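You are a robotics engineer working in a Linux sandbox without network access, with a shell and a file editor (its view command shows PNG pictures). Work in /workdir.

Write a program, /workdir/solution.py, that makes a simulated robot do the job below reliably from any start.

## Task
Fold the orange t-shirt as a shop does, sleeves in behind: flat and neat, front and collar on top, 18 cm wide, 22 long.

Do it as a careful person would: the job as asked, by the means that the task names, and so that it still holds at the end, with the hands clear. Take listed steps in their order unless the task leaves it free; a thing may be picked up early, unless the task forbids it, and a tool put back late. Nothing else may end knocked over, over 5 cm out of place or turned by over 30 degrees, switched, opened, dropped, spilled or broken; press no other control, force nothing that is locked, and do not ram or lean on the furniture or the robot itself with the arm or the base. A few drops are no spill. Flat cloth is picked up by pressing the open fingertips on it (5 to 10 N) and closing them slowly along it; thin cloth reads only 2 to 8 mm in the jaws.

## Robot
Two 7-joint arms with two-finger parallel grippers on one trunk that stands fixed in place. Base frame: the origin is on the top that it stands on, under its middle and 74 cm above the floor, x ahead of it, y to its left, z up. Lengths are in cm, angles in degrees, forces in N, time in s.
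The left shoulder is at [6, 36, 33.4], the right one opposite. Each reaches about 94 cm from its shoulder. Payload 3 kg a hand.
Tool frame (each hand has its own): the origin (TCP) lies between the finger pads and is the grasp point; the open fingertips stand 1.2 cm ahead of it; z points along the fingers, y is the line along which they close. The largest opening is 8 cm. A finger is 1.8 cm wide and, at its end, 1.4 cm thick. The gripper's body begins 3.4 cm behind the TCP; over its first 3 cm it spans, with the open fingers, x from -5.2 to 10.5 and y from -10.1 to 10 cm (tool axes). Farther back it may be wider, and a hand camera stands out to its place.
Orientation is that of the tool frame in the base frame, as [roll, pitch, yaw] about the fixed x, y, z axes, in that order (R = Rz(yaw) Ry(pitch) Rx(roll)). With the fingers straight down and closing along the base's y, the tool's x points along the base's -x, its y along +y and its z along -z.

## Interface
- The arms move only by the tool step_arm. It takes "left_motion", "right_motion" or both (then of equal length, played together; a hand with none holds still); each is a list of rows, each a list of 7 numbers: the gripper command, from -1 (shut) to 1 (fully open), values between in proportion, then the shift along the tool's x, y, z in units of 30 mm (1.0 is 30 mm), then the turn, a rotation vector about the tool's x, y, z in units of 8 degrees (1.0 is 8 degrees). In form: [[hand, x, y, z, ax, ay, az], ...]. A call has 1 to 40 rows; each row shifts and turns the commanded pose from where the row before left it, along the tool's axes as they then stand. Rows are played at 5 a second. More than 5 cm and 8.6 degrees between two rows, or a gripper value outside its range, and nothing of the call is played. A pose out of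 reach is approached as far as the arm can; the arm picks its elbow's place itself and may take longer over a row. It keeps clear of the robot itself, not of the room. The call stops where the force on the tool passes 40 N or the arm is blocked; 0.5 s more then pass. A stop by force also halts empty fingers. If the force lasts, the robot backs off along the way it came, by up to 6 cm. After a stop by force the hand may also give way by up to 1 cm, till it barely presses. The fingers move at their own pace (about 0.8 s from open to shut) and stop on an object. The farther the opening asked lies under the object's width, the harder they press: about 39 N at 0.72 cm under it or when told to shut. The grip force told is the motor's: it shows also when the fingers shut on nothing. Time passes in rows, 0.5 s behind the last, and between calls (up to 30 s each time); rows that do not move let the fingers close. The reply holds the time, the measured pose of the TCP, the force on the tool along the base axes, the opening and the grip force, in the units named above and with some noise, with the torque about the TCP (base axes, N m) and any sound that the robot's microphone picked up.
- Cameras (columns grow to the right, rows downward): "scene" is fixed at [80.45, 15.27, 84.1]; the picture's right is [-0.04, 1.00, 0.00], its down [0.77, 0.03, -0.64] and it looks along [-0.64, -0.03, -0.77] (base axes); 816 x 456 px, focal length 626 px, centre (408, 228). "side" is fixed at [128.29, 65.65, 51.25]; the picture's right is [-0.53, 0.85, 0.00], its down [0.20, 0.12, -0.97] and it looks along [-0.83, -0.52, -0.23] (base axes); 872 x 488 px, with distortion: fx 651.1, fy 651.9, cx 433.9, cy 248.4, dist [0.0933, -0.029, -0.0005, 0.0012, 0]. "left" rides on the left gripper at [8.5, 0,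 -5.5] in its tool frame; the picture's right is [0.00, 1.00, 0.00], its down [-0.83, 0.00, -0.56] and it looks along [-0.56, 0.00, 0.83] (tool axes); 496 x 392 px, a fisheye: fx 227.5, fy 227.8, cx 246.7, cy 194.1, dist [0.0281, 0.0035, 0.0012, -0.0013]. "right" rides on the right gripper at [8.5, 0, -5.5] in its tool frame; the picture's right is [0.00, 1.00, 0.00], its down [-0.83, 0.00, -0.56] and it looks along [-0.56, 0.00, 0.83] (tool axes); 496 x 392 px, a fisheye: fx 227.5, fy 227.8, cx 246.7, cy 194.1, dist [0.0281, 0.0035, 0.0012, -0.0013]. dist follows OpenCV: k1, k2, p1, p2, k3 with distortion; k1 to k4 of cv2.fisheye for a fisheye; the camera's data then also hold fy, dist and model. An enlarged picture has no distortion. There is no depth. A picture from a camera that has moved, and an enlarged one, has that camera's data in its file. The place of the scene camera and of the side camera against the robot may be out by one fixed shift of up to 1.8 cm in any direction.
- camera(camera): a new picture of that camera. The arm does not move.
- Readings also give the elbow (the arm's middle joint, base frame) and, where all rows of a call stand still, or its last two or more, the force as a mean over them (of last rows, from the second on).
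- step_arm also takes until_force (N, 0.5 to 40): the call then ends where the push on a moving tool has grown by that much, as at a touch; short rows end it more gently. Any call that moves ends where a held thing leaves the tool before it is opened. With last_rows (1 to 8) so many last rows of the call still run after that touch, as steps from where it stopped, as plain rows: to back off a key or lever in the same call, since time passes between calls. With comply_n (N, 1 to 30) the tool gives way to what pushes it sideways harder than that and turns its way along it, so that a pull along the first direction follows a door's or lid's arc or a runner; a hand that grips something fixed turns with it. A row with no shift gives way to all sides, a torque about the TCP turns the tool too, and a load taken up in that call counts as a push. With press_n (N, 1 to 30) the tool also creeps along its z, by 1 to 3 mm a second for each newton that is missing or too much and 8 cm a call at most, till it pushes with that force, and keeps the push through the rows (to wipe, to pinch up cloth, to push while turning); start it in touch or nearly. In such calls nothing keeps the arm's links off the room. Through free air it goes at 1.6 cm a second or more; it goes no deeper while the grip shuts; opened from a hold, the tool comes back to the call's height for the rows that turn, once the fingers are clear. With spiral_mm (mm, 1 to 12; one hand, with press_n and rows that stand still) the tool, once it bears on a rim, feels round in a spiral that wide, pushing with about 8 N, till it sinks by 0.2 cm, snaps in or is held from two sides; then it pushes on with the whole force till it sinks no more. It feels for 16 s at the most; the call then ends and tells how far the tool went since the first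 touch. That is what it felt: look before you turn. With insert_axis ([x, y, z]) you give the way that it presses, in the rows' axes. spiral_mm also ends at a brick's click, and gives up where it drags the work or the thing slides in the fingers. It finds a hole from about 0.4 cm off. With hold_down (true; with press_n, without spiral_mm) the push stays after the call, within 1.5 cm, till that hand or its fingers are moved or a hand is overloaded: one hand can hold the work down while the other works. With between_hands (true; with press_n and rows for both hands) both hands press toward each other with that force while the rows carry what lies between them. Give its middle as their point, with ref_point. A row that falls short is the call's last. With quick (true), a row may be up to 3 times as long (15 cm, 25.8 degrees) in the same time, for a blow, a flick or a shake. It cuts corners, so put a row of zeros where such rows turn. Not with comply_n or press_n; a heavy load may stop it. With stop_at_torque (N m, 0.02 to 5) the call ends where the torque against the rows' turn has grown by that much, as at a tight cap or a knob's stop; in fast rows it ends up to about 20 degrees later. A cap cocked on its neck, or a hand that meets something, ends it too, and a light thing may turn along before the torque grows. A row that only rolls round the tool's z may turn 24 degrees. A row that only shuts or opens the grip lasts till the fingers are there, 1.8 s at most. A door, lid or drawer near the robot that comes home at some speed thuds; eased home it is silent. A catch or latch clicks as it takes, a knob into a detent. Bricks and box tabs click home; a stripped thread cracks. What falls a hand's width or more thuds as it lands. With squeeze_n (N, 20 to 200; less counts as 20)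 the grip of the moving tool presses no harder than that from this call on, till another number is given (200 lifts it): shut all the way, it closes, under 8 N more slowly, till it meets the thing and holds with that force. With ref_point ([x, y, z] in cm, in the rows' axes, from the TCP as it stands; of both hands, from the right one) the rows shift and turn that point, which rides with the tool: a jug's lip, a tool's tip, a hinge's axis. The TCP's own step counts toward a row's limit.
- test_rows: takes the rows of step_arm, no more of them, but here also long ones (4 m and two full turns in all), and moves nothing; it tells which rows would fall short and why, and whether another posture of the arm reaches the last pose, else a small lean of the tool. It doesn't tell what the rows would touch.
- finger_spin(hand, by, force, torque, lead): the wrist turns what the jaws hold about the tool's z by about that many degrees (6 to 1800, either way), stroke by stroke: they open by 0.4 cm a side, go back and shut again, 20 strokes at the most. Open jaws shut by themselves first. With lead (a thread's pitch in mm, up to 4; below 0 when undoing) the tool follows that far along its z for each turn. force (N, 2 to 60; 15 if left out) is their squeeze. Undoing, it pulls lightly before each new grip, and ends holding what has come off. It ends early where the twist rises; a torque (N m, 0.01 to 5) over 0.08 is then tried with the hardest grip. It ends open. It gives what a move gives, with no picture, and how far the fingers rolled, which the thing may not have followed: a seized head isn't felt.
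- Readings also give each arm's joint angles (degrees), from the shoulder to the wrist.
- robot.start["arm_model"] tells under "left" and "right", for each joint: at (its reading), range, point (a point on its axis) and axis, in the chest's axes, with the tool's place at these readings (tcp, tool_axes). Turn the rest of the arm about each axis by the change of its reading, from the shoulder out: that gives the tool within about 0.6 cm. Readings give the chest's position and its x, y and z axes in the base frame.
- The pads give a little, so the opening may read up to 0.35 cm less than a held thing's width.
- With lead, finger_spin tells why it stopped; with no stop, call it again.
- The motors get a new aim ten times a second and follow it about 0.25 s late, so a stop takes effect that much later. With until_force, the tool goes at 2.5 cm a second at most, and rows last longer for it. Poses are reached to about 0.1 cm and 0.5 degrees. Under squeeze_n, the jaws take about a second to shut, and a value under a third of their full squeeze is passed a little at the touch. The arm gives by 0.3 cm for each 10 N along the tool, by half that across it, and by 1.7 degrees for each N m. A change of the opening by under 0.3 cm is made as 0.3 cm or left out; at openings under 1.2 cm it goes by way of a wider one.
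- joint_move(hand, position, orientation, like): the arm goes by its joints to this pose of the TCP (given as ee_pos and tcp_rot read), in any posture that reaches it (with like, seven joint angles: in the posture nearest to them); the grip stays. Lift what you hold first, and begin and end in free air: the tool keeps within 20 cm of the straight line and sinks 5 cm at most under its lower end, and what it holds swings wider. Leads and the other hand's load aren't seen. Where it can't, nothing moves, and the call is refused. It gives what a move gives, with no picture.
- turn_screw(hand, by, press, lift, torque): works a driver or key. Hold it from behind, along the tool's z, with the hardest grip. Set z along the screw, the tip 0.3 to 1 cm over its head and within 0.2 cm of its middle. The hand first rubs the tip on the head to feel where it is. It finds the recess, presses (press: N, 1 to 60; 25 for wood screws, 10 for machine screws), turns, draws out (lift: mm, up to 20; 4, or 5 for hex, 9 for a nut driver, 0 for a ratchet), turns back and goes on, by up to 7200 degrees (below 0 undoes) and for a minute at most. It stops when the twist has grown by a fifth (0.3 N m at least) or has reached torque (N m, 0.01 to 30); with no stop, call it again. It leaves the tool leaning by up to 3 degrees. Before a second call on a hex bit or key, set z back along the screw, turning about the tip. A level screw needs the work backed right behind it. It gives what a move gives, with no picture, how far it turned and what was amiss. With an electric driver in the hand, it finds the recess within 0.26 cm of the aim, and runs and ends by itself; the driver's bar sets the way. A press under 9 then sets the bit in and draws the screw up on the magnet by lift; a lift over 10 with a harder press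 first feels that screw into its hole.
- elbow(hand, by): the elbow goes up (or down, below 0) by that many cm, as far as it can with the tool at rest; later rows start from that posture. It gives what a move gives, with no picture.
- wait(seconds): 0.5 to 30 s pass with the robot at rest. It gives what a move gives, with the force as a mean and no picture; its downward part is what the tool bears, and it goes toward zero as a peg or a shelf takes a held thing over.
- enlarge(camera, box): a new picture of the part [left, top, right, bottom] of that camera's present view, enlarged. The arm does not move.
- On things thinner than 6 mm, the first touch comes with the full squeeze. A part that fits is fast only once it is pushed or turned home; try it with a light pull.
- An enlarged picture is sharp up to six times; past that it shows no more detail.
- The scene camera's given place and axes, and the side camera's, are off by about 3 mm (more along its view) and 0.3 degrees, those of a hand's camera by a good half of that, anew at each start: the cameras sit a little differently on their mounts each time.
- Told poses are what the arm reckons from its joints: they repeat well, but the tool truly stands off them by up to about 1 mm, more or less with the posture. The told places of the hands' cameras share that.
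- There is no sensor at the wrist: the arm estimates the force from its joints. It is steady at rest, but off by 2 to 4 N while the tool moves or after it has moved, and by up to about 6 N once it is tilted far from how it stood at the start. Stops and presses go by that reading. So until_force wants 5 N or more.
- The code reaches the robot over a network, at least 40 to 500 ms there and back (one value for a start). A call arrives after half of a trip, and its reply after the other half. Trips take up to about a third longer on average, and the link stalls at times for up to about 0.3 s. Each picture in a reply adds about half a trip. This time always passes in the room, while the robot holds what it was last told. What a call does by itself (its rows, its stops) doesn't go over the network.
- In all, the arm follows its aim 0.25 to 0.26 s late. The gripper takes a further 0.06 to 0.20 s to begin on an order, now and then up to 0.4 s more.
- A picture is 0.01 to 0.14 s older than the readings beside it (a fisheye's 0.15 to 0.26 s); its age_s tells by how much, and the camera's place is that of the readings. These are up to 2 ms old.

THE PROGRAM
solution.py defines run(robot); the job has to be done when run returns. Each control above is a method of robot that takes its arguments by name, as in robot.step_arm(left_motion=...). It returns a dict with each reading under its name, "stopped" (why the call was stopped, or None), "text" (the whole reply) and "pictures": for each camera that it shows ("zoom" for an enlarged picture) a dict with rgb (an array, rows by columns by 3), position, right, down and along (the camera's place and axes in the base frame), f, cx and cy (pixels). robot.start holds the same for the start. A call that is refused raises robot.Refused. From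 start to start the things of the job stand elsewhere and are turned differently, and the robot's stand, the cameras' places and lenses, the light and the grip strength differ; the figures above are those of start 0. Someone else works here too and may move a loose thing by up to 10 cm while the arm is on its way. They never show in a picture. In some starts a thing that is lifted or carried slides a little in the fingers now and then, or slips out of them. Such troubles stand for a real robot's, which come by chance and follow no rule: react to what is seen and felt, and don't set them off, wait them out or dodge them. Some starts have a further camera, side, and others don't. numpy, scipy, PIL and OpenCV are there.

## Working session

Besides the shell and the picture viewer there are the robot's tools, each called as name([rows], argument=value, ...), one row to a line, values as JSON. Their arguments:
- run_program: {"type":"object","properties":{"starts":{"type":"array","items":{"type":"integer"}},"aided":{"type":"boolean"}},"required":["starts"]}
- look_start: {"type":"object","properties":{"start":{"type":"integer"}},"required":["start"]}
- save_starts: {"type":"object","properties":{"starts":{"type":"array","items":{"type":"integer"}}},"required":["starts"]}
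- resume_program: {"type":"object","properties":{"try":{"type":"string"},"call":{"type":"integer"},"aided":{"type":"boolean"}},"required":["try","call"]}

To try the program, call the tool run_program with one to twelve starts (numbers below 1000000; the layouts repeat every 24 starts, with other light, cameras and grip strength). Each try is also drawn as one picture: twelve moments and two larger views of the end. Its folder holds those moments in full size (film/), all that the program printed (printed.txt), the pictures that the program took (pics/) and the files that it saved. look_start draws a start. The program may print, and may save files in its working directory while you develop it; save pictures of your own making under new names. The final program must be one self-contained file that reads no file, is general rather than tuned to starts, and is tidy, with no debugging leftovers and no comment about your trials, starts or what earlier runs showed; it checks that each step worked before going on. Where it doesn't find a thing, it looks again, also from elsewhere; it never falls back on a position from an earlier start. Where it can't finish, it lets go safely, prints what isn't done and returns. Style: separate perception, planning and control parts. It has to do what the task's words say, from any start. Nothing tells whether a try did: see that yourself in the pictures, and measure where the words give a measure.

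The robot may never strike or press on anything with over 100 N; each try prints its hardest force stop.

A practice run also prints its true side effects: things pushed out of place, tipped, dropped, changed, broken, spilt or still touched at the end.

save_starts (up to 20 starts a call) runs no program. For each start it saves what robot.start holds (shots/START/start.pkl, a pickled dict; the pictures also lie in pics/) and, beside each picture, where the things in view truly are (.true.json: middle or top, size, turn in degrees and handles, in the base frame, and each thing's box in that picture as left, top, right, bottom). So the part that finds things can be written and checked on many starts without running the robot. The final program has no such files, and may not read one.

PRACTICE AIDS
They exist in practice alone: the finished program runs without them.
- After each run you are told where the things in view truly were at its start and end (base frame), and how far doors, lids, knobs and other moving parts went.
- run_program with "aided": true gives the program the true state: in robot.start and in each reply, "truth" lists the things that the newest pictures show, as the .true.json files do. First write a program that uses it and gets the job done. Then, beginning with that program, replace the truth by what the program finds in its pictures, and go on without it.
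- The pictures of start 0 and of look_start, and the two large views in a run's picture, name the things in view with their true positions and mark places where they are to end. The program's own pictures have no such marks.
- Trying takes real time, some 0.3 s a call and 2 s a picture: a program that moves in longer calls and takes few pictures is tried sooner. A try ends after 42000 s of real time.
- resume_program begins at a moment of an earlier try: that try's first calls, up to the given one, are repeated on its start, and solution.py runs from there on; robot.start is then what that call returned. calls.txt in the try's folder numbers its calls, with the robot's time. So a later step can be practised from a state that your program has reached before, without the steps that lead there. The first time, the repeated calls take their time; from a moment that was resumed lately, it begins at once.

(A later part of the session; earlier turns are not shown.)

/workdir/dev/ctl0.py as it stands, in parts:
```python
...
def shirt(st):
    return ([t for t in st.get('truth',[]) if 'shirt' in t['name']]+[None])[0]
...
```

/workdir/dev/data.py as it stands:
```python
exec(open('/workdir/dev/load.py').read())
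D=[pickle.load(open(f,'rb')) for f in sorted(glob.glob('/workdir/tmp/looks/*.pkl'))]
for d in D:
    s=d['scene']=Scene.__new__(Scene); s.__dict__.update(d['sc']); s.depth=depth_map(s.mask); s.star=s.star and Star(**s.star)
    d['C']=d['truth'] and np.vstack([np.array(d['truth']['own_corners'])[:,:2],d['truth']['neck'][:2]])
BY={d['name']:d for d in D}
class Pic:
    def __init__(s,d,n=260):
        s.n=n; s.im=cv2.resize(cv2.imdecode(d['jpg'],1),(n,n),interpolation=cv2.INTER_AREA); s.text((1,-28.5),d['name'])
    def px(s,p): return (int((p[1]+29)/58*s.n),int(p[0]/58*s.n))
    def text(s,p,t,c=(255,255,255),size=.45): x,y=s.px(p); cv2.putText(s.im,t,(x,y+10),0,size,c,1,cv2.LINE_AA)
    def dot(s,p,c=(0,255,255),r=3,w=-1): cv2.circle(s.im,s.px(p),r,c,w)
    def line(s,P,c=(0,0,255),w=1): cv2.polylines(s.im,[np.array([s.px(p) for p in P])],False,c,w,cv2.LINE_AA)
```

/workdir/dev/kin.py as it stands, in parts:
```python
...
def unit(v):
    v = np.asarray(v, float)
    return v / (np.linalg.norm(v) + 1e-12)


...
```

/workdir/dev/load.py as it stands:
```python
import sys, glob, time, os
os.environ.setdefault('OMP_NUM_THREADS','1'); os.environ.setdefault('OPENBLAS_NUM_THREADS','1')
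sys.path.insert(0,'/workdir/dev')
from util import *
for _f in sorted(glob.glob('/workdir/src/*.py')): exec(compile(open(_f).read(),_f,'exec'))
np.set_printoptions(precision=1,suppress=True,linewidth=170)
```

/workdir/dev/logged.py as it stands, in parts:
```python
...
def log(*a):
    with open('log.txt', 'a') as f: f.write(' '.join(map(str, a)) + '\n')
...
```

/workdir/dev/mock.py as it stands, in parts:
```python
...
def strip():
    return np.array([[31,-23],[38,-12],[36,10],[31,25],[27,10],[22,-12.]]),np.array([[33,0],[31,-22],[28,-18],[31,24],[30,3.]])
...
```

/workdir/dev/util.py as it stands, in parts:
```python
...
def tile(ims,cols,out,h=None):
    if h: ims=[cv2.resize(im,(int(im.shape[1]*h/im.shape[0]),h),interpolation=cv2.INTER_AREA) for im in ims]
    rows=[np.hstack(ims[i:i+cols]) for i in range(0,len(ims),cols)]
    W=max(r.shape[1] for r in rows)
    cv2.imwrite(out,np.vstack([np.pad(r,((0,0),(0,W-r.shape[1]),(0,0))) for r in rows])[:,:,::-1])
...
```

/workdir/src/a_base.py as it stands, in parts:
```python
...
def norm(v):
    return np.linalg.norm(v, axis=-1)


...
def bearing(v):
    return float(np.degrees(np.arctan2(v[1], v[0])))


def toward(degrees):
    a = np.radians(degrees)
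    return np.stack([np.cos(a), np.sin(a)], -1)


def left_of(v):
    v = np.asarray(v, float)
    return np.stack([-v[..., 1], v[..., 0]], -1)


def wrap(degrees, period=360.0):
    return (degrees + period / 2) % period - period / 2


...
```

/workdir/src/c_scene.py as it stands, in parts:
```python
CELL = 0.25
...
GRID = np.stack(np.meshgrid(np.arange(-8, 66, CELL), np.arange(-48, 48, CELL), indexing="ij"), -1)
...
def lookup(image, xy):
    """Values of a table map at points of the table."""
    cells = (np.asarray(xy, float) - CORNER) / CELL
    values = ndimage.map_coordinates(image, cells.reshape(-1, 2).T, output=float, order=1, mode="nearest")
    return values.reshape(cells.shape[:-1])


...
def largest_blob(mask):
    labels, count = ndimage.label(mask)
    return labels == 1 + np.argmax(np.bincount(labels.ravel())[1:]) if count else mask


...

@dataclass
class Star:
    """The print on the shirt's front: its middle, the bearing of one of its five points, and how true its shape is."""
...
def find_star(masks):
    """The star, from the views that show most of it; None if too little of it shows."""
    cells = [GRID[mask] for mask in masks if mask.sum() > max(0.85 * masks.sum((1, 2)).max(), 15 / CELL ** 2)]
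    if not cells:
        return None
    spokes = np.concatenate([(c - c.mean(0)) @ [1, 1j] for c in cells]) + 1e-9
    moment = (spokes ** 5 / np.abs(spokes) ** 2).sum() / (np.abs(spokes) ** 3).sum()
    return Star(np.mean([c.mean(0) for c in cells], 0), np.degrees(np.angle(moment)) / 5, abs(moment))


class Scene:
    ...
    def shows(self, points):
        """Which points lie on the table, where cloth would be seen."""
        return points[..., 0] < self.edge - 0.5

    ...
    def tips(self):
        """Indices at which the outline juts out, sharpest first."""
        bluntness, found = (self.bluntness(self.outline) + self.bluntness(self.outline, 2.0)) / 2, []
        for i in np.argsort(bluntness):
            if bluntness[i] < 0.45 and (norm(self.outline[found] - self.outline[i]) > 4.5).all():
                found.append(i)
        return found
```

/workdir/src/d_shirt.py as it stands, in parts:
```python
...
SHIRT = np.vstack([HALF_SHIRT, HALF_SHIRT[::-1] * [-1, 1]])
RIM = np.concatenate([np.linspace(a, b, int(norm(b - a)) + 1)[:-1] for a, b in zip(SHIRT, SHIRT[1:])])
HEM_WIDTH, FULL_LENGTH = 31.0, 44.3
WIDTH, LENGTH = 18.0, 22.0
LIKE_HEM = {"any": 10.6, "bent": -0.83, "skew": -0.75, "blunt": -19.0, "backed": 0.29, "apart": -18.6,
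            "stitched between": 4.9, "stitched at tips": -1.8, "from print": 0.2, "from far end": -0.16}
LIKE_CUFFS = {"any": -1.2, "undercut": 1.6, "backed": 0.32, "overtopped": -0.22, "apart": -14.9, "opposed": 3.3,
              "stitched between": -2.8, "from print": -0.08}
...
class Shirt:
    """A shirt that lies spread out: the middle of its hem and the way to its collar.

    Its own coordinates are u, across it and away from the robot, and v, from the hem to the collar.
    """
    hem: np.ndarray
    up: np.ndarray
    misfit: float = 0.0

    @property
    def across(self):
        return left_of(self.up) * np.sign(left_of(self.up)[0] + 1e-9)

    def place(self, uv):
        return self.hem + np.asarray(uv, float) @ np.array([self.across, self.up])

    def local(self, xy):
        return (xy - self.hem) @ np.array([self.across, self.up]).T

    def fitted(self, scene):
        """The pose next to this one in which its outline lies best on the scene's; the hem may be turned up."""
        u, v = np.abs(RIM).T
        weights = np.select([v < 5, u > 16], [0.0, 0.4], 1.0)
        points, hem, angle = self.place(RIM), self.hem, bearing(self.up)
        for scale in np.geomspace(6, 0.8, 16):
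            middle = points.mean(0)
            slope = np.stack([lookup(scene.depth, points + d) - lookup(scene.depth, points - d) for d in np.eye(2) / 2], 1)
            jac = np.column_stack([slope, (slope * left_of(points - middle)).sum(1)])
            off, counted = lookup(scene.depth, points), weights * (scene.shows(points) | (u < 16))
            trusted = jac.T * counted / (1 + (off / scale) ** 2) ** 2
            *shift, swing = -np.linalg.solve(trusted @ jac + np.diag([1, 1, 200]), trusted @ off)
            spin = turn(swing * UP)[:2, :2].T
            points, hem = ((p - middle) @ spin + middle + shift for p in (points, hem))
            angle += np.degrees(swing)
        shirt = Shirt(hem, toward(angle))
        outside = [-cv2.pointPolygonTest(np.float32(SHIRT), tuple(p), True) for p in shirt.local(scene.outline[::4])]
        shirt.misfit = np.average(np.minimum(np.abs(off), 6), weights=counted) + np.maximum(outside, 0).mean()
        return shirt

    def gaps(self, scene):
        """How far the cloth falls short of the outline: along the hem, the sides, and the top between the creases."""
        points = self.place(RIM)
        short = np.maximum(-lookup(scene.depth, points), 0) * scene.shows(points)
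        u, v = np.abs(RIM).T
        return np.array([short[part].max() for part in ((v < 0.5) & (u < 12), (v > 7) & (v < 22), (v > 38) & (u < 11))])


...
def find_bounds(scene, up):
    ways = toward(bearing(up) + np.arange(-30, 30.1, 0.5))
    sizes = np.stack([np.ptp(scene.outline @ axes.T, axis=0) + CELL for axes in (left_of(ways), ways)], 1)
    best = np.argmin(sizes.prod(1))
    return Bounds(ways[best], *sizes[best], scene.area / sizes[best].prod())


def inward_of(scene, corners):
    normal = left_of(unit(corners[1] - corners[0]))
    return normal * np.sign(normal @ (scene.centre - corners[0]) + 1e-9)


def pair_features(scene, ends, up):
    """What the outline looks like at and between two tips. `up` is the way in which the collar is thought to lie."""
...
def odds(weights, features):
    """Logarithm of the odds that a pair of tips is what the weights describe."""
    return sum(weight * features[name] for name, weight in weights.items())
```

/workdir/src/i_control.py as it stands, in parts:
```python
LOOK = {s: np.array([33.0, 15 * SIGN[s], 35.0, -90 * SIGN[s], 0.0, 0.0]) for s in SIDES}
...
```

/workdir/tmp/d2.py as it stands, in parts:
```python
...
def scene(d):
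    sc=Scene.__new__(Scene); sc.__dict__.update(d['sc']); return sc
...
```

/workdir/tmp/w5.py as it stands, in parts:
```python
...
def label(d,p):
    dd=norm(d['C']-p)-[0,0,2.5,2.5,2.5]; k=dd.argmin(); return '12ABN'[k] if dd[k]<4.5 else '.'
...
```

```bash
cd /workdir && cat > tmp/y3.py <<'E'
exec(open('/workdir/dev/data.py').read())
def lab(d,p):
    r=norm(d['C']-p); k=np.argmin(r); return '12ABN'[k] if r[k]<4 else 'ijabn'[k] if r[k]<9 else '.'
for d in D:
    sc=d['scene']; l=d['last']
    if not d['zoomed'] or not l or l['kind']!='tips' or d['C'] is None: continue
    T=sc.tips(); P=sc.outline[T]; way=l['way']
    held=[np.argmin(norm(P-h)) for h in l['held']]; trail=np.argmin(P@way)
    pairs=[(a,b) for a,b in itertools.combinations(range(len(T)),2) if norm(P[a]-P[b])>14]
    F={p:pair_features(sc,[T[p[0]],T[p[1]]],way) for p in pairs}
    nm=lambda p:lab(d,P[p[0]])+lab(d,P[p[1]])+("'" if set(p)==set(held) else '')+('^' if trail in p else '')
    H=sorted(pairs,key=lambda p:-odds(LIKE_HEM,F[p])); K=sorted(pairs,key=lambda p:-odds(LIKE_CUFFS,F[p]))
    true=[p for p in pairs if sorted(nm(p)[:2])==['1','2']]
    print(f"{d['name']:7}{l['width'][:2]} A{sc.area:4.0f}", ''.join(lab(d,p) for p in P),'| H',*(f"{nm(p)} {odds(LIKE_HEM,F[p]):.1f} {norm(P[p[0]]-P[p[1]]):.0f}" for p in H[:1]),'| true',*(f"{odds(LIKE_HEM,F[p]):.1f} d{norm(P[p[0]]-P[p[1]]):.0f} s{F[p]['stitched between']:.1f}" for p in true[:1] if p!=H[0]),'| C',*(f"{nm(p)} {odds(LIKE_CUFFS,F[p]):.1f}" for p in K[:3]))
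E
python3 tmp/y3.py
```

```text
122:1  29 A1072 1A.2Nn | H 12^ 0.1 27 | true | C A. -0.1 1N -0.4 1n -1.8
125:1  27 A 898 A2B1nNi.. | H A2^ -1.1 21 | true -3.4 d27 s0.4 | C AB -0.7 1N -1.5 2n^ -1.8
125:2  43 A 607 BA12a.b. | H 12^ 1.6 30 | true | C BA' 3.9 Ba 2.5 Ab 1.5
125:6  14 A 769 N1.2ni. | H 12^ 5.1 20 | true | C 1.^ -0.1 N2 -0.2 .. -0.6
125:9  33 A 475 2BABj | H 2A^ -1.2 26 | true | C 2B' 3.0 AB^ 1.5 Bj 1.1
125:10 30 A 520 A1a2.bb.b. | H 12^ -0.1 18 | true | C ab 1.3 ab 1.3 Ab 1.2
125:13 33 A 867 BA21aa | H 21^ 2.1 28 | true | C BA 3.9 Ba' 1.1 Ba -0.8
128:1  27 A1118 b2NA1ina. | H 2i^ 0.3 25 | true -0.3 d30 s0.5 | C bA 1.4 ba 0.9 b2^ -0.1
128:3  39 A 722 AB2Ba1 | H 21^ 1.2 28 | true | C AB 4.9 Ba 2.9 AB' 2.0
128:6  36 A 703 n2ibnbj. | H 2i 0.2 17 | true | C nb -1.2 ni -1.4 b.^ -1.8
128:7  36 A 327 ab.2Ab | H .2' -2.5 15 | true | C .A -1.9 a2^ -2.0 b2 -2.4
128:8  27 A 399 NBniiAa.a2 | H NA^ -0.3 14 | true | C ia -1.5 ia -2.3 i. -2.4
128:9  29 A 531 1aA1.Nj. | H 1. -2.8 15 | true | C aj -2.6 1N^ -2.7 A.' -2.7
128:10 37 A 446 Aj1ian. | H 1.^ -6.3 21 | true | C Aj -1.3 Ai' -2.1 1n -2.5
128:11 38 A 456 Aji1i.a | H i. -3.7 17 | true | C Aj' -1.2 A1 -1.9 j. -2.0
128:12 No A 417 A1n21Bn | H n2^ -3.1 22 | true -3.3 d20 s0.6 | C A1' -0.1 1n -0.5 A2^ -1.1
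128:13 33 A 460 An21b1A | H 21^ -3.0 22 | true | C n1' 0.2 1A -1.0 A1 -1.4
128:14 37 A 425 n12A1bN | H 12^ -1.2 21 | true | C n1 1.0 n1 -1.2 1N' -1.3
128:15 33 A 813 njin.A1. | H ji 1.8 22 | true | C jn -0.5 j. -2.0 .1 -2.7
128:18 33 A 786 bA12bn. | H 12^ 3.3 25 | true | C Ab' -0.2 A. -0.3 A1 -1.0
129:1  23 A 346 NA1Bb..ni | H 1B^ 1.5 14 | true | C Ab -1.8 Bn -2.0 B. -2.7
129:2  45 A 797 BA21b.ab | H 21^ 5.2 31 | true | C BA 4.0 A. 1.8 Ba 1.4
131:1  33 A 975 b12AaNni. | H b1 -0.7 23 | true -2.4 d24 s0.6 | C bA 1.1 ba -1.0 N. -1.2
131:3  37 A1040 12B.nN. | H 12 3.5 27 | true | C .. -1.4 2n -1.7 B.^ -2.0
133:1  29 A 980 b21ANnan | H 21^ 3.8 25 | true | C bA 2.5 ba 0.5 b2^ -1.3
133:2  40 A 708 AB21A | H 21^ 2.8 30 | true | C AB 4.2 BA' 3.0 A1 -1.9
135:1  34 A 783 bA21Baa | H 21^ 2.3 29 | true | C ba' -0.5 Ba -0.6 bA -1.4
135:4  46 A1053 BA21b | H 21^ 3.4 30 | true | C BA' 1.6 Ab 0.3 B2 -0.3
136:1  28 A1018 A1b2Nni. | H 12^ 2.5 25 | true | C Ab 2.2 2n^ -0.9 b2^ -2.0
139:1  27 A 973 bNAa.j.n | H j.^ -1.0 19 | true | C N. 0.7 bj^ -0.0 bA -0.2
139:2  33 A 594 1inBaNi | H aN -2.7 15 | true | C 1n 1.6 ni 0.3 1a -0.3
139:3  38 A 452 1aBiNi | H Bi^ -1.7 23 | true | C Ni 2.8 aB^ 0.2 1N' 0.1
139:4  30 A 707 1N2a.A1 | H 12^ -1.3 29 | true | C 1a 2.2 1A 0.9 1N -0.5
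139:5  47 A 545 1A2ninB | H 12^ -3.5 19 | true | C 1n' 2.1 1n 1.2 in -0.4
139:6  47 A 445 1An.2Bi | H AB^ -3.5 24 | true -5.3 d19 s0.4 | C A. 0.1 Ai -1.2 1n -1.5
139:7  47 A 440 1A2BN..iNi | H 2i -1.8 14 | true -5.0 d19 s0.4 | C A. -0.4 Ni -0.4 A. -0.6
139:8  30 A 642 AbB.1iaN. | H b1^ 0.1 14 | true | C a. -0.6 bN^ -1.0 A. -1.5
139:9  30 A 426 Niiiajna | H in -4.1 29 | true | C ia -2.1 ia -2.2 ia -2.2
139:10 29 A 712 ajNi | H ji^ -2.3 29 | true | C Ni -0.3 aj^ -0.3 ai' -2.5
139:11 43 A 415 NijBA. | H ij^ -4.0 20 | true | C Ni' 1.0 N. -0.4 Nj^ -1.8
139:12 43 A 421 NjiAB | H ji^ -3.8 21 | true | C Ni' 1.3 Nj^ -1.5 iB -2.3
139:13 39 A 467 jiNaBn1 | H ji^ -2.1 20 | true | C iN' 0.8 in -0.4 N1 -0.5
139:14 41 A 449 NjibAia | H ji^ -0.7 20 | true | C iA 3.0 Ni' 2.1 ia 1.1
139:15 29 A 505 iNjaB. | H ij^ -3.3 26 | true | C iN' 0.6 ij^ -0.8 ja^ -2.4
139:16 24 A 699 jiA.N | H ji' 0.2 26 | true | C iA^ 0.7 j. -0.4 jN -0.6
140:1  29 A 880 b12ANB | H 12^ 3.4 25 | true | C bA -0.2 AB -0.7 1N -2.3
140:5  25 A 775 n2.B1nj. | H 21 -1.7 28 | true | C nj^ -1.0 1n -1.5 n2 -1.7
140:6  32 A 696 1b2nBa | H 1b -1.3 25 | true -1.6 d24 s0.4 | C 2a -0.1 b2 -0.7 1n -0.7
140:7  46 A 472 a12N.na | H 2.^ -0.1 16 | true -3.1 d24 s0.6 | C a2^ -1.2 1N -1.4 .n -1.5
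140:9  34 A 848 BabB2in | H 2i^ -0.1 25 | true | C B2 0.1 ai^ -0.0 ab -1.0
140:10 34 A 823 Bab1B2i | H 2i^ -1.0 20 | true -1.9 d25 s0.1 | C aB' 2.6 Ba -0.1 ab -0.2
140:12 36 A 809 B1a2 | H 12^ 1.5 29 | true | C Ba' 2.1 1a^ -0.9 B2 -2.0
142:1  32 A 999 b2nA1i.. | H 2i^ 0.8 24 | true -0.6 d28 s0.9 | C bA 1.9 b2^ -0.4 b. -1.6
143:1  27 A 503 2.NA..B1 | H 2. -0.3 14 | true | C A.^ -0.3 2N -1.1 .N' -1.9
143:2  27 A 313 1Bb2i. | H B2 -2.3 17 | true | C 1b^ -0.3 1. -0.7 i. -2.2
143:3  31 A 614 1AjNnN. | H 1j^ 0.6 23 | true | C jn^ -0.4 An -2.0 jN^ -2.2
143:7  32 A 958 .jib.N | H ji^ 3.2 31 | true | C jb -1.1 iN^ -1.4 i.^ -2.0
143:13 17 A 945 1ajnn2a | H 1j 3.4 29 | true 2.2 d22 s0.6 | C 1a -0.4 1n -1.5 n2^ -2.0
```

```bash
cd /workdir && python3 - <<'E'
import re
for s,j in ((125,7),(125,11),(140,3),(139,6),(139,11),(143,4),(140,9),(129,5),(142,4)):
    L=open(f'runs/023_start{s}/log.txt').read(); p=re.split(r'^LOOK',L,flags=re.M)[1:][j].split('\n')
    k=[i for i,l in enumerate(p) if 'failed' in l][0]
    print('==',s,j,p[k][:110])
    out=[l for l in p[:k] if l.startswith('  #') and 'step_arm' in l or l.startswith('      ')][-6:]
    for l in out: print('  ',re.sub(r' q=.*| t=\S+ real=\S+ T=\S+','',l.strip())[:130])
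E
```

```text
== 125 7 TROUBLE step 8 failed: there is no cloth between the fingers
   #154 step_arm {'left_motion': 15, 'right_motion': 15} stop=None
   l p=[32.9, 15.68, 47.26] F=[-1.6, -0.4, 0.0] w=0.42
   r p=[32.93, -15.94, 47.21] F=[0.7, 0.6, -2.6] w=0.57
   #155 step_arm {'left_motion': 23, 'right_motion': 23, 'until_force': 5} stop=stopped in row 16 (right hand): the held thing left t
   l p=[32.85, 21.95, 47.24] F=[0.0, -0.8, -0.3] w=0.42
   r p=[33.05, -22.14, 47.19] F=[0.5, 1.2, -1.9] w=0.0
== 125 11 TROUBLE step 12 failed: there is no cloth between the fingers
   #240 step_arm {'left_motion': 1, 'right_motion': 1} stop=None
   l p=[13.21, -11.73, 1.49] F=[-0.7, -0.1, 3.4] w=6.89
   r p=[42.73, -9.34, 1.64] F=[-1.9, -0.8, 9.1] w=2.73
   #241 step_arm {'left_motion': 3, 'right_motion': 3} stop=None
   l p=[13.25, -11.64, 2.26] F=[0.8, 0.0, 0.0] w=0.24
   r p=[42.63, -9.43, 2.17] F=[-0.2, -0.6, -2.8] w=0.0
== 140 3 TROUBLE step 4 failed: there is no cloth between the fingers
   l p=[33.25, 23.53, 47.19] F=[0.7, -1.7, -0.7] w=0.3
   r p=[33.02, -23.16, 47.18] F=[0.7, -0.9, 1.1] w=0.15
   r p=[33.01, -23.14, 47.17] F=[0.5, -0.6, -0.5] w=0.0
   #81 step_arm {'left_motion': 35, 'right_motion': 35} stop=None
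   l p=[39.75, 22.62, 2.62] F=[1.0, -1.1, 0.5] w=0.29
   r p=[39.44, -22.34, 2.57] F=[0.7, -0.5, 0.4] w=0.0
== 139 6 TROUBLE step 7 failed: there is no cloth between the fingers
   #133 step_arm {'left_motion': 6, 'right_motion': 6} stop=None
   l p=[42.17, 13.98, 1.9] F=[0.2, 0.9, 9.0] w=2.75
   r p=[38.8, -23.32, 1.34] F=[-0.4, -0.5, 4.2] w=4.95
   #134 step_arm {'left_motion': 3, 'right_motion': 3} stop=None
   l p=[42.14, 14.04, 2.55] F=[0.3, -3.7, -0.6] w=0.0
   r p=[38.81, -23.32, 2.2] F=[-1.0, -0.3, -1.2] w=0.3
== 139 11 TROUBLE step 12 failed: there is no cloth between the fingers
   #232 step_arm {'left_motion': 1, 'right_motion': 1} stop=None
   l p=[39.1, 16.64, 1.44] F=[-0.7, -0.3, 0.9] w=5.25
   r p=[43.02, -5.77, 1.81] F=[-2.6, -0.2, 11.6] w=2.83
   #233 step_arm {'left_motion': 3, 'right_motion': 3} stop=None
   l p=[39.1, 16.64, 2.29] F=[0.3, -0.7, -1.4] w=0.33
   r p=[42.97, -5.82, 2.26] F=[0.7, 0.7, 0.0] w=0.05
== 143 4 TROUBLE step 5 failed: there is no cloth between the fingers
   #90 step_arm {'left_motion': 6, 'right_motion': 6} stop=None
   l p=[20.29, 25.62, 1.72] F=[-2.5, 0.2, 11.1] w=6.4
   r p=[25.07, -11.83, 1.63] F=[1.0, 0.1, 1.7] w=7.1
   #91 step_arm {'left_motion': 3, 'right_motion': 3} stop=None
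   l p=[20.26, 25.64, 2.43] F=[-2.3, 0.6, 3.4] w=0.24
   r p=[25.08, -11.82, 2.42] F=[0.6, 0.0, -0.1] w=0.0
== 140 9 TROUBLE step 10 failed: there is no cloth between the fingers
   #200 step_arm {'left_motion': 6, 'right_motion': 6} stop=None
   l p=[16.49, 10.97, 1.73] F=[0.2, -1.5, 1.1] w=7.0
   r p=[21.35, -13.3, 1.49] F=[1.0, 0.3, 0.8] w=7.7
   #201 step_arm {'left_motion': 3, 'right_motion': 3} stop=None
   l p=[16.36, 11.03, 2.45] F=[-0.3, -3.2, -1.5] w=0.36
   r p=[21.35, -13.33, 2.46] F=[0.9, -0.3, -0.4] w=0.0
== 129 5 TROUBLE step 6 failed: the shirt seems to have been moved
   #104 step_arm {'left_motion': 15, 'right_motion': 15} stop=None
   l p=[44.47, -1.5, 8.71] F=[-1.0, -0.2, -0.3] w=5.5
   r p=[23.77, -1.48, 7.98] F=[0.3, -1.6, -2.2] w=5.47
== 142 4 TROUBLE step 5 failed: the shirt seems to have been moved
   #90 step_arm {'left_motion': 15, 'right_motion': 15} stop=None
   l p=[42.57, -2.84, 8.55] F=[0.6, 1.6, 3.2] w=5.46
   r p=[24.36, -2.28, 8.22] F=[2.9, 0.2, -2.1] w=5.49
```

```bash
cd /workdir && cat > tmp/y4.py <<'E'
exec(open('/workdir/dev/data.py').read())
for run in sorted({d['run'] for d in D}):
    L=open(f'/workdir/runs/{run}/log.txt').read(); parts=re.split(r'^LOOK',L,flags=re.M)[1:]; R=[d for d in D if d['run']==run]
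    for j,(d,e) in enumerate(zip(R,R[1:])):
        reach=[l for l in parts[j].split('\n') if l.startswith('reach') and not l.endswith('None')]
        if not reach or d['C'] is None: continue
        if e['failed'] and e['kind']=='halve': print('moved?',e['name'],norm(e['C']-d['C']))
        if e['kind']!='tips' or e['failed'] or not e['last']['way'][0] or j+2>=len(R) or R[j+2]['kind']!='hem': continue
        pts=np.array([eval(m) for m in re.findall(r'\(array\((\[.*?\])\)',reach[-1])]); sc=d['scene']
        same=left_of(pts[0]-pts[1])@inward_of(sc,pts)>0
        s=e['scene']; C=e['C']; true=C[0,1]>C[1,1]
        hemx=C[:2,0].mean()
        print(f"{e['name']:7} before A{sc.area:5.0f} up={int(sc.face_up)} same={int(same)} pred={int(sc.face_up==same)} | 1left={int(true)} | star {s.print.sum()/16:.0f}",s.star and f"t{s.star.trueness:.2f} from hem {s.star.middle[0]-hemx:.0f}", f'A{s.area:.0f}')
E
python3 tmp/y4.py; python3 - <<'E'
exec(open('/workdir/dev/data.py').read())
d=BY['125:7']; C=d['C']; print('faceup sign',np.sign(left_of(C[0]-C[1])@(d['scene'].centre-C[0])))
E
```

```text
122:1   before A  283 up=0 same=0 pred=1 | 1left=0 | star 0 None A1072
125:2   before A  898 up=1 same=0 pred=0 | 1left=0 | star 37 t0.26 from hem 13 A607
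125:10  before A  475 up=1 same=0 pred=0 | 1left=0 | star 33 t0.44 from hem 15 A520
125:13  before A 1117 up=0 same=0 pred=1 | 1left=1 | star 1 None A867
128:3   before A 1203 up=1 same=0 pred=0 | 1left=0 | star 0 None A722
128:6   before A  407 up=0 same=1 pred=0 | 1left=1 | star 0 None A703
128:15  before A  425 up=0 same=1 pred=0 | 1left=1 | star 0 None A813
128:18  before A  913 up=1 same=1 pred=1 | 1left=1 | star 14 None A786
129:2   before A  346 up=0 same=1 pred=0 | 1left=0 | star 27 t0.13 from hem 22 A797
moved? 129:6 [0. 0. 0. 0. 0.]
131:1   before A  282 up=0 same=0 pred=1 | 1left=0 | star 0 None A975
131:3   before A 1066 up=1 same=1 pred=1 | 1left=1 | star 33 t0.53 from hem 6 A1040
133:2   before A  980 up=1 same=1 pred=1 | 1left=1 | star 29 t0.12 from hem 16 A708
135:1   before A  290 up=0 same=0 pred=1 | 1left=0 | star 0 None A783
135:4   before A 1203 up=1 same=0 pred=0 | 1left=0 | star 0 None A1053
140:7   before A  696 up=0 same=1 pred=0 | 1left=1 | star 0 None A472
140:9   before A  900 up=0 same=0 pred=1 | 1left=1 | star 1 None A848
140:12  before A  973 up=0 same=0 pred=1 | 1left=1 | star 0 None A809
moved? 142:5 [0. 0. 0. 0. 0.]
143:3   before A  313 up=0 same=0 pred=1 | 1left=0 | star 0 None A614
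faceup sign -1.0
```

```bash
cd /workdir && cat > tmp/y5.py <<'E'
exec(open('/workdir/dev/data.py').read())
tile([Pic(BY[n],390).im for n in sys.argv[1:]],4,'/workdir/tmp/s.jpg')
E
python3 tmp/y5.py 125:4 125:5 140:14 140:15 135:5 135:6 142:3 142:4 125:15 125:16 129:4 129:5
```

```text
(no output)
```

View /workdir/tmp/s.jpg

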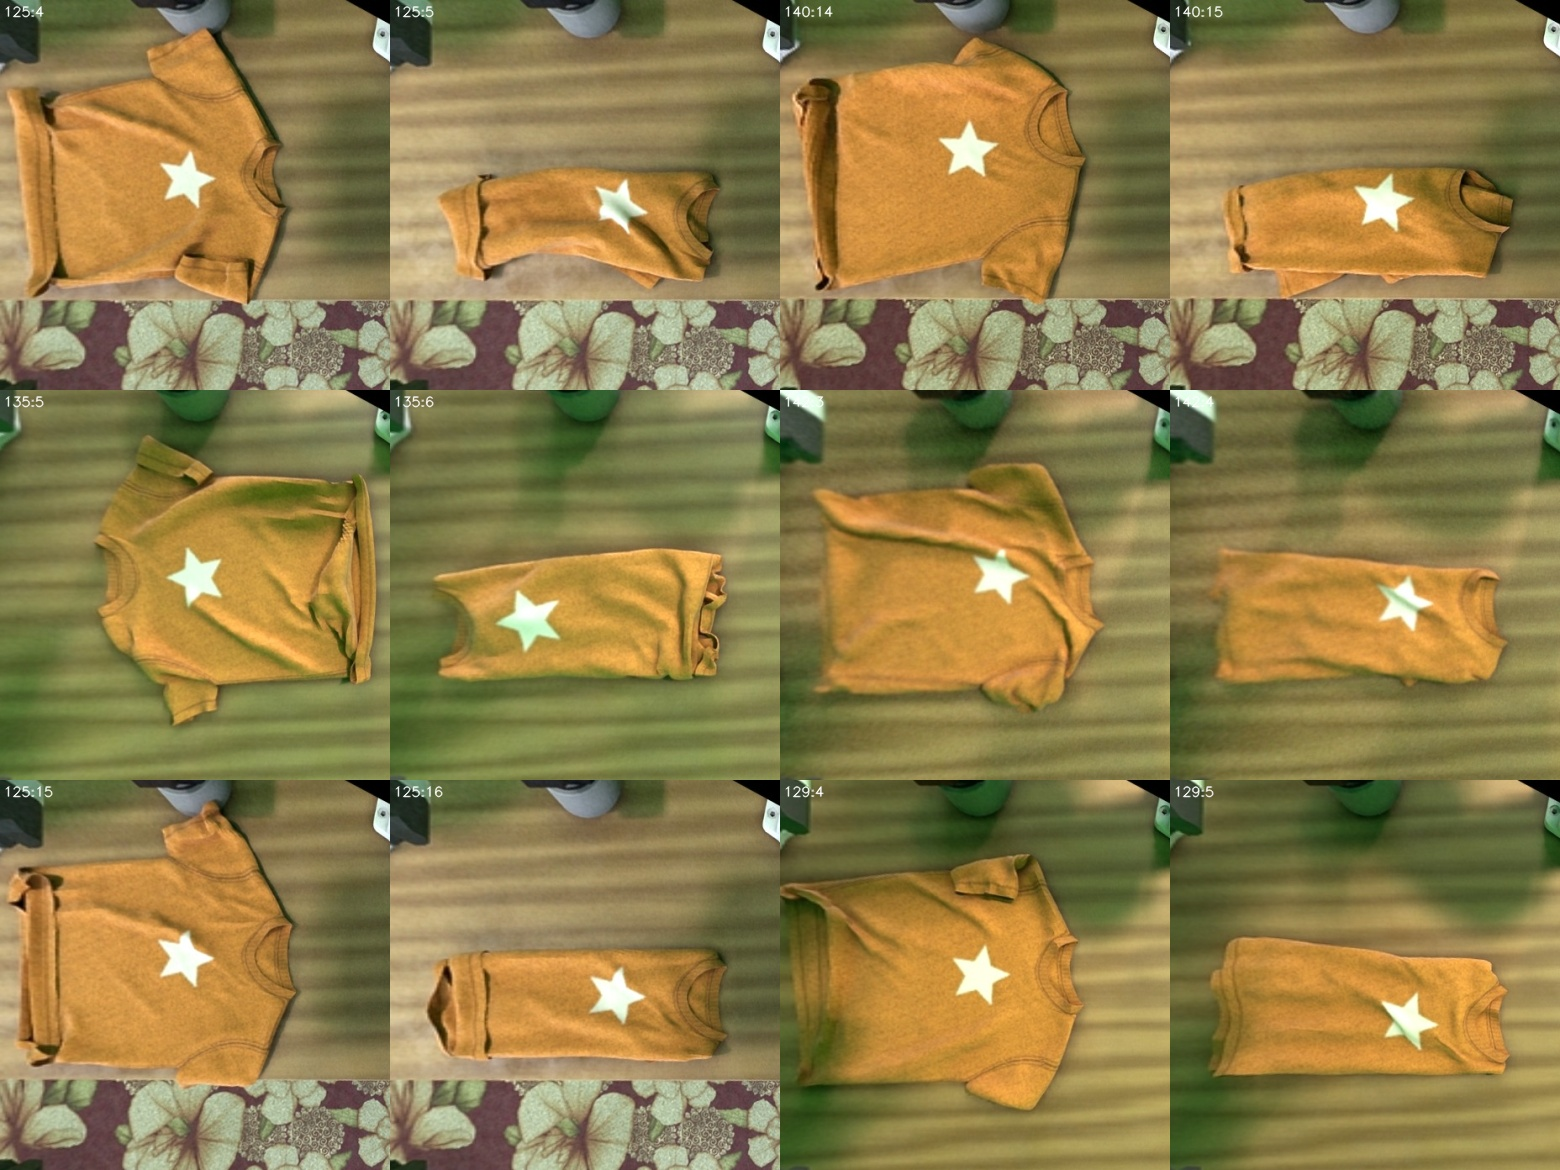

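```bash
cd /workdir && mkdir -p bak/023 && cp src/* bak/023/
cat > tmp/y6.py <<'E'
exec(open('/workdir/dev/data.py').read())
for d in D:
    if d['kind'] not in('sides','halve') or d['failed']: continue
    sc=d['scene']; up=unit(d['C'][4]-sc.centre); b=find_bounds(sc,[0,np.sign(up[1])]); st=sc.star
    A=np.array([left_of(b.up),b.up]); O=sc.outline@A.T; mid=(O.max(0)+O.min(0))/2
    s=f"{d['name']:7}{d['kind']:6}{b.width:.1f}x{b.length:.1f} f{b.filled:.2f} z{d['truth']['top_z']}"
    if st:
        p=A@st.middle; L=(GRID[sc.mask]@A.T); m=abs(L[:,0]-mid[0])<1
        s+=f" t{st.trueness:.2f} a{sc.print.sum()/16:.0f} off{p[0]-mid[0]:5.1f} top{O[:,1].max()-p[1]:5.1f} notch{O[:,1].max()-L[m,1].max():4.1f} ang{wrap(st.point-bearing(b.up),72):4.0f} neckoff {(A@d['C'][4])[0]-mid[0]:.1f}"
    print(s)
d=BY['125:15']; lab,n=ndimage.label(d['scene'].print); print([(int((lab==i).sum()),GRID[lab==i].mean(0).round()) for i in range(1,n+1)])
E
python3 tmp/y6.py
```

```text
122:3  sides 16.1x42.7 f0.92 z2.8 t0.61 a38 off  1.0 top 14.7 notch 1.2 ang  -0 neckoff -0.6
122:4  halve 17.5x22.6 f0.87 z4.4 t0.59 a49 off  1.1 top 13.7 notch 1.2 ang  -4 neckoff -0.5
125:5  sides 16.7x36.7 f0.76 z5.3 t0.49 a32 off  2.8 top 13.1 notch 1.9 ang   3 neckoff 1.2
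125:16 sides 16.0x40.7 f0.92 z3.4 t0.56 a36 off  1.3 top 14.6 notch 1.2 ang  -0 neckoff 0.5
125:17 halve 17.7x21.3 f0.86 z5.2 t0.52 a54 off  1.4 top 11.9 notch 1.3 ang   7 neckoff 1.3
128:22 sides 20.4x40.3 f0.80 z3.9 t0.57 a32 off  2.6 top 13.4 notch 2.4 ang   1 neckoff 0.7
129:5  sides 20.4x43.2 f0.83 z2.9 t0.60 a32 off -2.1 top 13.8 notch 1.9 ang  -3 neckoff -2.3
129:7  halve 19.2x22.5 f0.85 z4.4 t0.48 a44 off -1.4 top 11.6 notch 2.0 ang  -1 neckoff -1.3
131:6  sides 16.3x42.0 f0.91 z3.4 t0.54 a39 off  0.8 top 15.1 notch 1.2 ang  -2 neckoff -0.6
131:7  halve 16.8x21.9 f0.83 z4.9 t0.57 a53 off  0.8 top 13.1 notch 1.0 ang   3 neckoff 0.7
133:4  sides 16.2x42.2 f0.90 z3.4 t0.63 a38 off -0.9 top 15.6 notch 1.7 ang   3 neckoff -1.4
133:5  halve 17.5x21.4 f0.86 z5.0 t0.56 a59 off -0.8 top 13.5 notch 1.0 ang  -3 neckoff -1.6
135:6  sides 18.6x41.8 f0.82 z3.4 t0.60 a47 off  0.7 top 14.0 notch 4.6 ang   3 neckoff 1.7
135:7  halve 18.2x21.8 f0.80 z5.1 t0.57 a44 off -0.1 top 11.6 notch 2.1 ang -10 neckoff -0.2
136:5  sides 18.1x40.8 f0.86 z4.4 t0.59 a39 off  3.7 top 14.9 notch-0.0 ang   6 neckoff 4.2
136:6  halve 18.8x22.0 f0.83 z5.5 t0.42 a53 off  3.3 top 12.8 notch-0.0 ang  11 neckoff 4.3
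140:15 sides 17.6x42.1 f0.79 z3.6 t0.56 a50 off  2.9 top 16.9 notch 0.1 ang   1 neckoff 1.5
140:16 halve 16.6x22.5 f0.75 z6.1 t0.47 a58 off  2.2 top 14.2 notch 0.8 ang   8 neckoff 3.3
142:4  sides 19.1x41.8 f0.83 z3.3 t0.56 a33 off  2.3 top 13.9 notch 2.0 ang   2 neckoff 1.4
142:6  halve 18.1x22.9 f0.85 z4.8 t0.42 a36 off  3.5 top 13.0 notch 0.8 ang   4 neckoff 2.6
143:11 sides 19.1x41.0 f0.88 z5.2 t0.44 a30 off  4.9 top 12.3 notch 1.6 ang  -4 neckoff -1.6
143:12 halve 23.0x23.1 f0.77 z5.3 t0.59 a37 off  5.6 top 13.0 notch 0.8 ang  -4 neckoff -1.3
143:20 sides 17.0x40.7 f0.84 z5.4 t0.51 a32 off  3.8 top 13.5 notch 2.0 ang  -2 neckoff -2.1
143:21 halve 17.8x23.3 f0.79 z6.2 t0.32 a44 off  4.7 top 13.7 notch 1.5 ang  -5 neckoff -1.2
[(663, array([27., -2.])), (1, array([ 42., -22.])), (3, array([ 43., -22.]))]
```

```bash
cd /workdir && python3 - <<'E'
exec(open('/workdir/dev/data.py').read())
for d in D:
    if d['kind'] not in('sides','halve') or d['failed']: continue
    sc=d['scene']; up=unit(d['C'][4]-sc.centre); b=find_bounds(sc,[0,np.sign(up[1])]); t=d['truth']
    c=np.array(t['corners'])[:,:2]; 
    print(f"{d['name']:7}{d['kind']:6}{b.width:.1f}x{b.length:.1f}", norm(c-np.roll(c,1,0)).round(1), t['lies_open'], t['centre'], t['top_z'], t['neck'][2])
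E
tail -30 runs/023_start133/printed.txt; ls runs/023_start133
```

```text
122:3  sides 16.1x42.7 [43.8 14.1 40.9 14.3] 0.47 [35.6, 1.6, 0.8] 2.8 0.2
122:4  halve 17.5x22.6 [16.  20.4 14.7 20.9] 0.25 [35.7, 7.3, 1.7] 4.4 0.2
125:5  sides 16.7x36.7 [14.1 35.5 15.5 34.3] 0.36 [33.2, 0.9, 1.3] 5.3 0.2
125:16 sides 16.0x40.7 [39.9 13.6 39.4 15.5] 0.44 [33.6, 0.6, 0.9] 3.4 0.2
125:17 halve 17.7x21.3 [20.3 14.5 20.4 16.3] 0.25 [32.8, 4.8, 2.0] 5.2 0.2
128:22 sides 20.4x40.3 [17.6 38.1 14.5 40.5] 0.48 [32.5, 0.4, 1.2] 3.9 0.7
129:5  sides 20.4x43.2 [42.  16.3 38.8 19.2] 0.52 [34.8, 1.1, 0.9] 2.9 0.2
129:7  halve 19.2x22.5 [20.6 17.  19.5 17.8] 0.27 [34.8, 6.1, 1.7] 4.4 0.2
131:6  sides 16.3x42.0 [41.2 15.9 38.8 12.8] 0.46 [35.2, 1.4, 0.9] 3.4 0.2
131:7  halve 16.8x21.9 [19.8 16.4 19.3 15.9] 0.25 [34.5, 6.9, 1.9] 4.9 0.2
133:4  sides 16.2x42.2 [40.4 16.1 40.1 16.6] 0.46 [33.1, -1.9, 0.9] 3.4 0.3
133:5  halve 17.5x21.4 [17.4 17.5 15.  20.6] 0.25 [32.1, -7.3, 2.0] 5.0 0.3
135:6  sides 18.6x41.8 [39.7 17.2 40.6 13.9] 0.48 [35.1, -1.3, 1.1] 3.4 0.2
135:7  halve 18.2x21.8 [18.6 16.4 20.9 16.5] 0.26 [35.0, -7.1, 1.8] 5.1 0.4
136:5  sides 18.1x40.8 [15.3 37.9 15.6 41. ] 0.46 [33.0, 0.1, 1.0] 4.4 0.2
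136:6  halve 18.8x22.0 [21.4 15.7 19.6 16.3] 0.26 [32.5, 5.0, 2.0] 5.5 0.2
140:15 sides 17.6x42.1 [42.7 11.4 36.6 11.9] 0.42 [34.1, 1.5, 1.2] 3.6 1.8
140:16 halve 16.6x22.5 [21.5 14.4 16.3 12.4] 0.22 [33.2, 6.8, 2.4] 6.1 1.3
142:4  sides 19.1x41.8 [14.5 42.3 19.2 39.8] 0.51 [34.9, 0.2, 0.9] 3.3 0.2
142:6  halve 18.1x22.9 [14.3 21.6 15.6 21.3] 0.26 [34.7, 5.3, 1.8] 4.8 0.2
143:11 sides 19.1x41.0 [10.3 39.3 17.  41. ] 0.48 [31.8, -2.2, 1.2] 5.2 0.2
143:12 halve 23.0x23.1 [17.4 20.5 17.4 16.7] 0.29 [30.8, -6.4, 2.0] 5.3 0.3
143:20 sides 17.0x40.7 [37.9 14.9 35.7 14.6] 0.42 [31.7, -3.5, 1.5] 5.4 1.3
143:21 halve 17.8x23.3 [15.3 17.4 16.1 17.7] 0.24 [31.4, -7.5, 2.3] 6.2 1.1
calls.txt
film
film.png
log.txt
pics
printed.txt
solution.py
```

```bash
cd /workdir && python3 - <<'E'
import re
p='src/d_shirt.py'; s=open(p).read()
a=s.index('    hem: np.ndarray'); b=s.index('@dataclass\nclass Bounds')
s=s[:a]+'''    hem: np.ndarray
    up: np.ndarray

    @property
    def across(self):
        return left_of(self.up) * np.sign(left_of(self.up)[0] + 1e-9)

    def place(self, uv):
        return self.hem + np.asarray(uv, float) @ np.array([self.across, self.up])

    def local(self, xy):
        return (xy - self.hem) @ np.array([self.across, self.up]).T

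    def misfit(self, scene):
        """Mean distance between its outline and the scene's. The sleeves count less, and the hem may be turned up."""
        (u, v), points = np.abs(RIM).T, self.place(RIM)
        weights = np.select([v < 5, u > 16], [0.0, 0.4 * scene.shows(points)], 1.0)
        off = np.minimum(np.abs(lookup(scene.depth, points)), 6)
        outside = [-cv2.pointPolygonTest(np.float32(SHIRT), tuple(p), True) for p in self.local(scene.outline[::4])]
        return np.average(off, weights=weights) + np.maximum(outside, 0).mean()

    def gaps(self, scene):
        """How far the cloth falls short of the outline: at the hem, the outer side, and the top between the creases."""
        (u, v), points = RIM.T, self.place(RIM)
        short = np.maximum(-lookup(scene.depth, points), 0) * scene.shows(points)
        parts = (v < 0.5) & (np.abs(u) < 12), (v > 7) & (v < 22) & (u > 0), (v > 38) & (np.abs(u) < 11)
        return np.array([short[part].max() for part in parts])


def find_shirt(scene):
    """The pose in which a spread-out shirt has its print on the star and its outline nearest to the scene's."""
    ways = toward(scene.star.point + np.add.outer(np.arange(0, 360, 72), np.arange(-4.5, 5, 1.5)).ravel())
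    poses = [Shirt(scene.star.middle - (STAR_HEIGHT + more) * up, up) for up in ways for more in (-1, -0.5, 0, 0.5, 1)]
    return min(poses, key=lambda shirt: shirt.misfit(scene))


'''+s[b:]
s=s.replace('HEM_WIDTH, FULL_LENGTH = 31.0, 44.3','HEM_WIDTH, FULL_LENGTH, STAR_HEIGHT = 31.0, 44.3, 29.5')
open(p,'w').write(s)
p='src/c_scene.py'; s=open(p).read()
s=s.replace('''    cells = [GRID[mask] for mask in masks if mask.sum() > max(0.85 * masks.sum((1, 2)).max(), 15 / CELL ** 2)]
''','''    masks = np.array([largest_blob(mask) for mask in masks])
    cells = [GRID[mask] for mask in masks if mask.sum() > max(0.85 * masks.sum((1, 2)).max(), 15 / CELL ** 2)]
''')
open(p,'w').write(s)
E
cat > tmp/y7.py <<'E'
exec(open('/workdir/dev/data.py').read())
for i,d in enumerate(D):
    sc=d['scene']
    if not sc.star or sc.star.trueness<.35 or sc.area<800: continue
    t=time.time(); sh=find_shirt(sc); m=sh.misfit(sc)
    if m>2.6: continue
    L=sh.local(d['C']); b=bearing(sh.up); up0=toward(b+wrap(sc.star.point-b,72)); L0=Shirt(sc.star.middle-29.5*up0,up0).local(d['C'])
    print(f"{d['name']:7}{d['kind']:5} t{sc.star.trueness:.2f} b{b:5.0f} m{m:.2f}",sh.gaps(sc),f"neck {L[4]} hem {L[:2,0].mean():.1f} | star only {L0[4,0]:.1f} {L0[:2,0].mean():.1f}",f'{time.time()-t:.2f}')
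E
python3 tmp/y7.py
```

```text
122:2  hem   t0.61 b   96 m0.87 [2.7 1.1 1.2] neck [ 2.7 43.5] hem -1.5 | star only 1.6 0.6 0.07
125:4  hem   t0.61 b   95 m1.05 [6.5 1.8 1.7] neck [ 0.9 43.1] hem -0.3 | star only 0.9 -0.3 0.07
125:7  hem   t0.63 b   91 m1.53 [4.  0.  1.3] neck [-1.4 43.6] hem -4.0 | star only -2.2 -2.7 0.07
125:15 hem   t0.92 b   95 m0.70 [5.5 2.  1.2] neck [ 1.4 44. ] hem -0.4 | star only 0.5 0.7 0.07
128:1  tips  t0.58 b -121 m1.54 [5.1 0.5 4.7] neck [-2.5 44. ] hem -2.2 | star only -2.2 -2.8 0.07
128:2  hem   t0.59 b  -84 m0.85 [4.6 0.  1.6] neck [-3.1 43.5] hem 0.2 | star only -2.3 -1.1 0.07
128:4  hem   t0.60 b   93 m1.24 [3.7 1.6 1.2] neck [-3.2 43.3] hem 2.6 | star only -2.2 0.5 0.07
128:19 hem   t0.61 b  104 m2.58 [6.7 0.  3. ] neck [ 7.2 40.7] hem 1.3 | star only 6.3 3.3 0.06
129:4  hem   t0.62 b   95 m1.00 [2.8 1.1 1.5] neck [ 1.  43.1] hem -0.0 | star only 0.6 0.7 0.06
131:2  hem   t0.58 b  -11 m2.31 [6.2 0.5 7.2] neck [-3.9 36.5] hem 0.6 | star only -3.7 0.0 0.06
131:3  tips  t0.53 b   76 m1.83 [6.8 3.1 2.2] neck [ 1.3 44.7] hem 0.1 | star only 0.9 0.8 0.06
131:4  hem   t0.59 b   83 m1.18 [4.2 0.6 0.7] neck [ 1.1 44.7] hem 0.1 | star only 1.9 -1.3 0.07
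131:5  hem   t0.55 b   95 m1.13 [5.  1.6 0.7] neck [ 1.2 44.2] hem -1.8 | star only 1.2 -1.8 0.07
133:3  hem   t0.60 b  -88 m0.42 [2.5 0.  0.8] neck [-1.7 43.5] hem -0.0 | star only -0.9 -1.4 0.07
135:2  hem   t0.59 b  -89 m1.13 [3.2 0.2 1.5] neck [-1.  42.7] hem 0.8 | star only -0.7 0.1 0.07
135:3  hem   t0.60 b  -88 m1.49 [3.  0.8 1.6] neck [-0.9 42.9] hem 1.9 | star only -0.5 1.2 0.07
135:5  hem   t0.59 b  -88 m1.13 [4.1 0.5 1.2] neck [-0.2 43.3] hem 1.7 | star only 0.2 1.1 0.07
136:1  tips  t0.53 b   53 m2.26 [5.1 0.5 4.9] neck [ 2.1 41.9] hem 1.8 | star only 2.4 1.1 0.06
136:2  hem   t0.58 b   96 m1.78 [7.6 0.2 1.8] neck [ 4.3 41.7] hem 4.1 | star only 3.3 5.9 0.06
136:3  hem   t0.60 b   99 m1.40 [7.4 0.6 1.7] neck [ 6.1 42.7] hem 1.7 | star only 5.0 3.4 0.06
136:4  hem   t0.61 b   96 m1.34 [8.5 0.4 2.2] neck [ 3.1 43.1] hem 1.5 | star only 1.9 3.0 0.06
139:1  tips  t0.59 b -129 m2.59 [6.1 0.  2.8] neck [-1.5 44.7] hem -2.0 | star only -1.5 -2.0 0.07
140:2  hem   t0.59 b   84 m1.68 [6.  0.  2.3] neck [-2.9 43.3] hem 1.9 | star only -1.9 -0.2 0.07
140:3  hem   t0.61 b   84 m2.56 [5.8 0.  1.8] neck [-6.3 43.2] hem -0.5 | star only -5.3 -2.5 0.07
140:14 hem   t0.61 b  106 m1.20 [6.4 1.  0.2] neck [ 0.8 44. ] hem 0.4 | star only 0.4 1.0 0.07
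142:2  hem   t0.58 b   96 m1.42 [5.4 2.4 2.1] neck [ 4.1 43.9] hem -3.3 | star only 2.9 -1.2 0.07
142:3  hem   t0.57 b   96 m1.46 [5.8 0.3 2. ] neck [ 4.3 43.3] hem -0.1 | star only 3.3 2.0 0.07
143:17 hem   t0.48 b  -79 m2.19 [7.8 0.9 5.5] neck [-11.1  39.9] hem 1.3 | star only -10.4 -0.5 0.06
143:19 hem   t0.57 b  -81 m2.53 [6.8 0.  4.1] neck [-10.7  40.4] hem -0.8 | star only -9.9 -2.6 0.06
```

```bash
cd /workdir && cat > tmp/y8.py <<'E'
exec(open('/workdir/dev/data.py').read())
ims=[]
for n in '122:2 125:4 125:7 125:15 128:2 128:4 129:4 131:4 131:5 133:3 135:2 135:3 135:5 136:2 136:3 136:4 140:2 140:14 142:2 142:3'.split():
    d=BY[n]; sc=d['scene']; st=sc.star; b=bearing(d['C'][4]-st.middle); up=toward(b+wrap(st.point-b,72)); sh=Shirt(st.middle-29.5*up,up)
    u,v=np.meshgrid(np.linspace(-16,16,390),np.linspace(47,27,244)); P=sh.place(np.dstack([u,v]))
    src=cv2.imdecode(d['jpg'],1); im=cv2.remap(src,np.float32((P[...,1]+29)*8),np.float32(P[...,0]*8),1)
    px=lambda q:np.int32(np.stack([(q[...,0]+16)*390/32,(47-q[...,1])*244/20],-1))
    cv2.polylines(im,[px(SHIRT)],False,(0,0,255),1); cv2.polylines(im,[px(sh.local(sc.outline))],True,(255,255,0),1); cv2.circle(im,tuple(px(sh.local(d['C'][4])).tolist()),3,(0,255,0),-1)
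    cv2.putText(im,n,(2,14),0,.5,(255,255,255),1); ims.append(im)
tile(ims,4,'/workdir/tmp/s.jpg')
E
python3 tmp/y8.py
```

```text
(no output)
```

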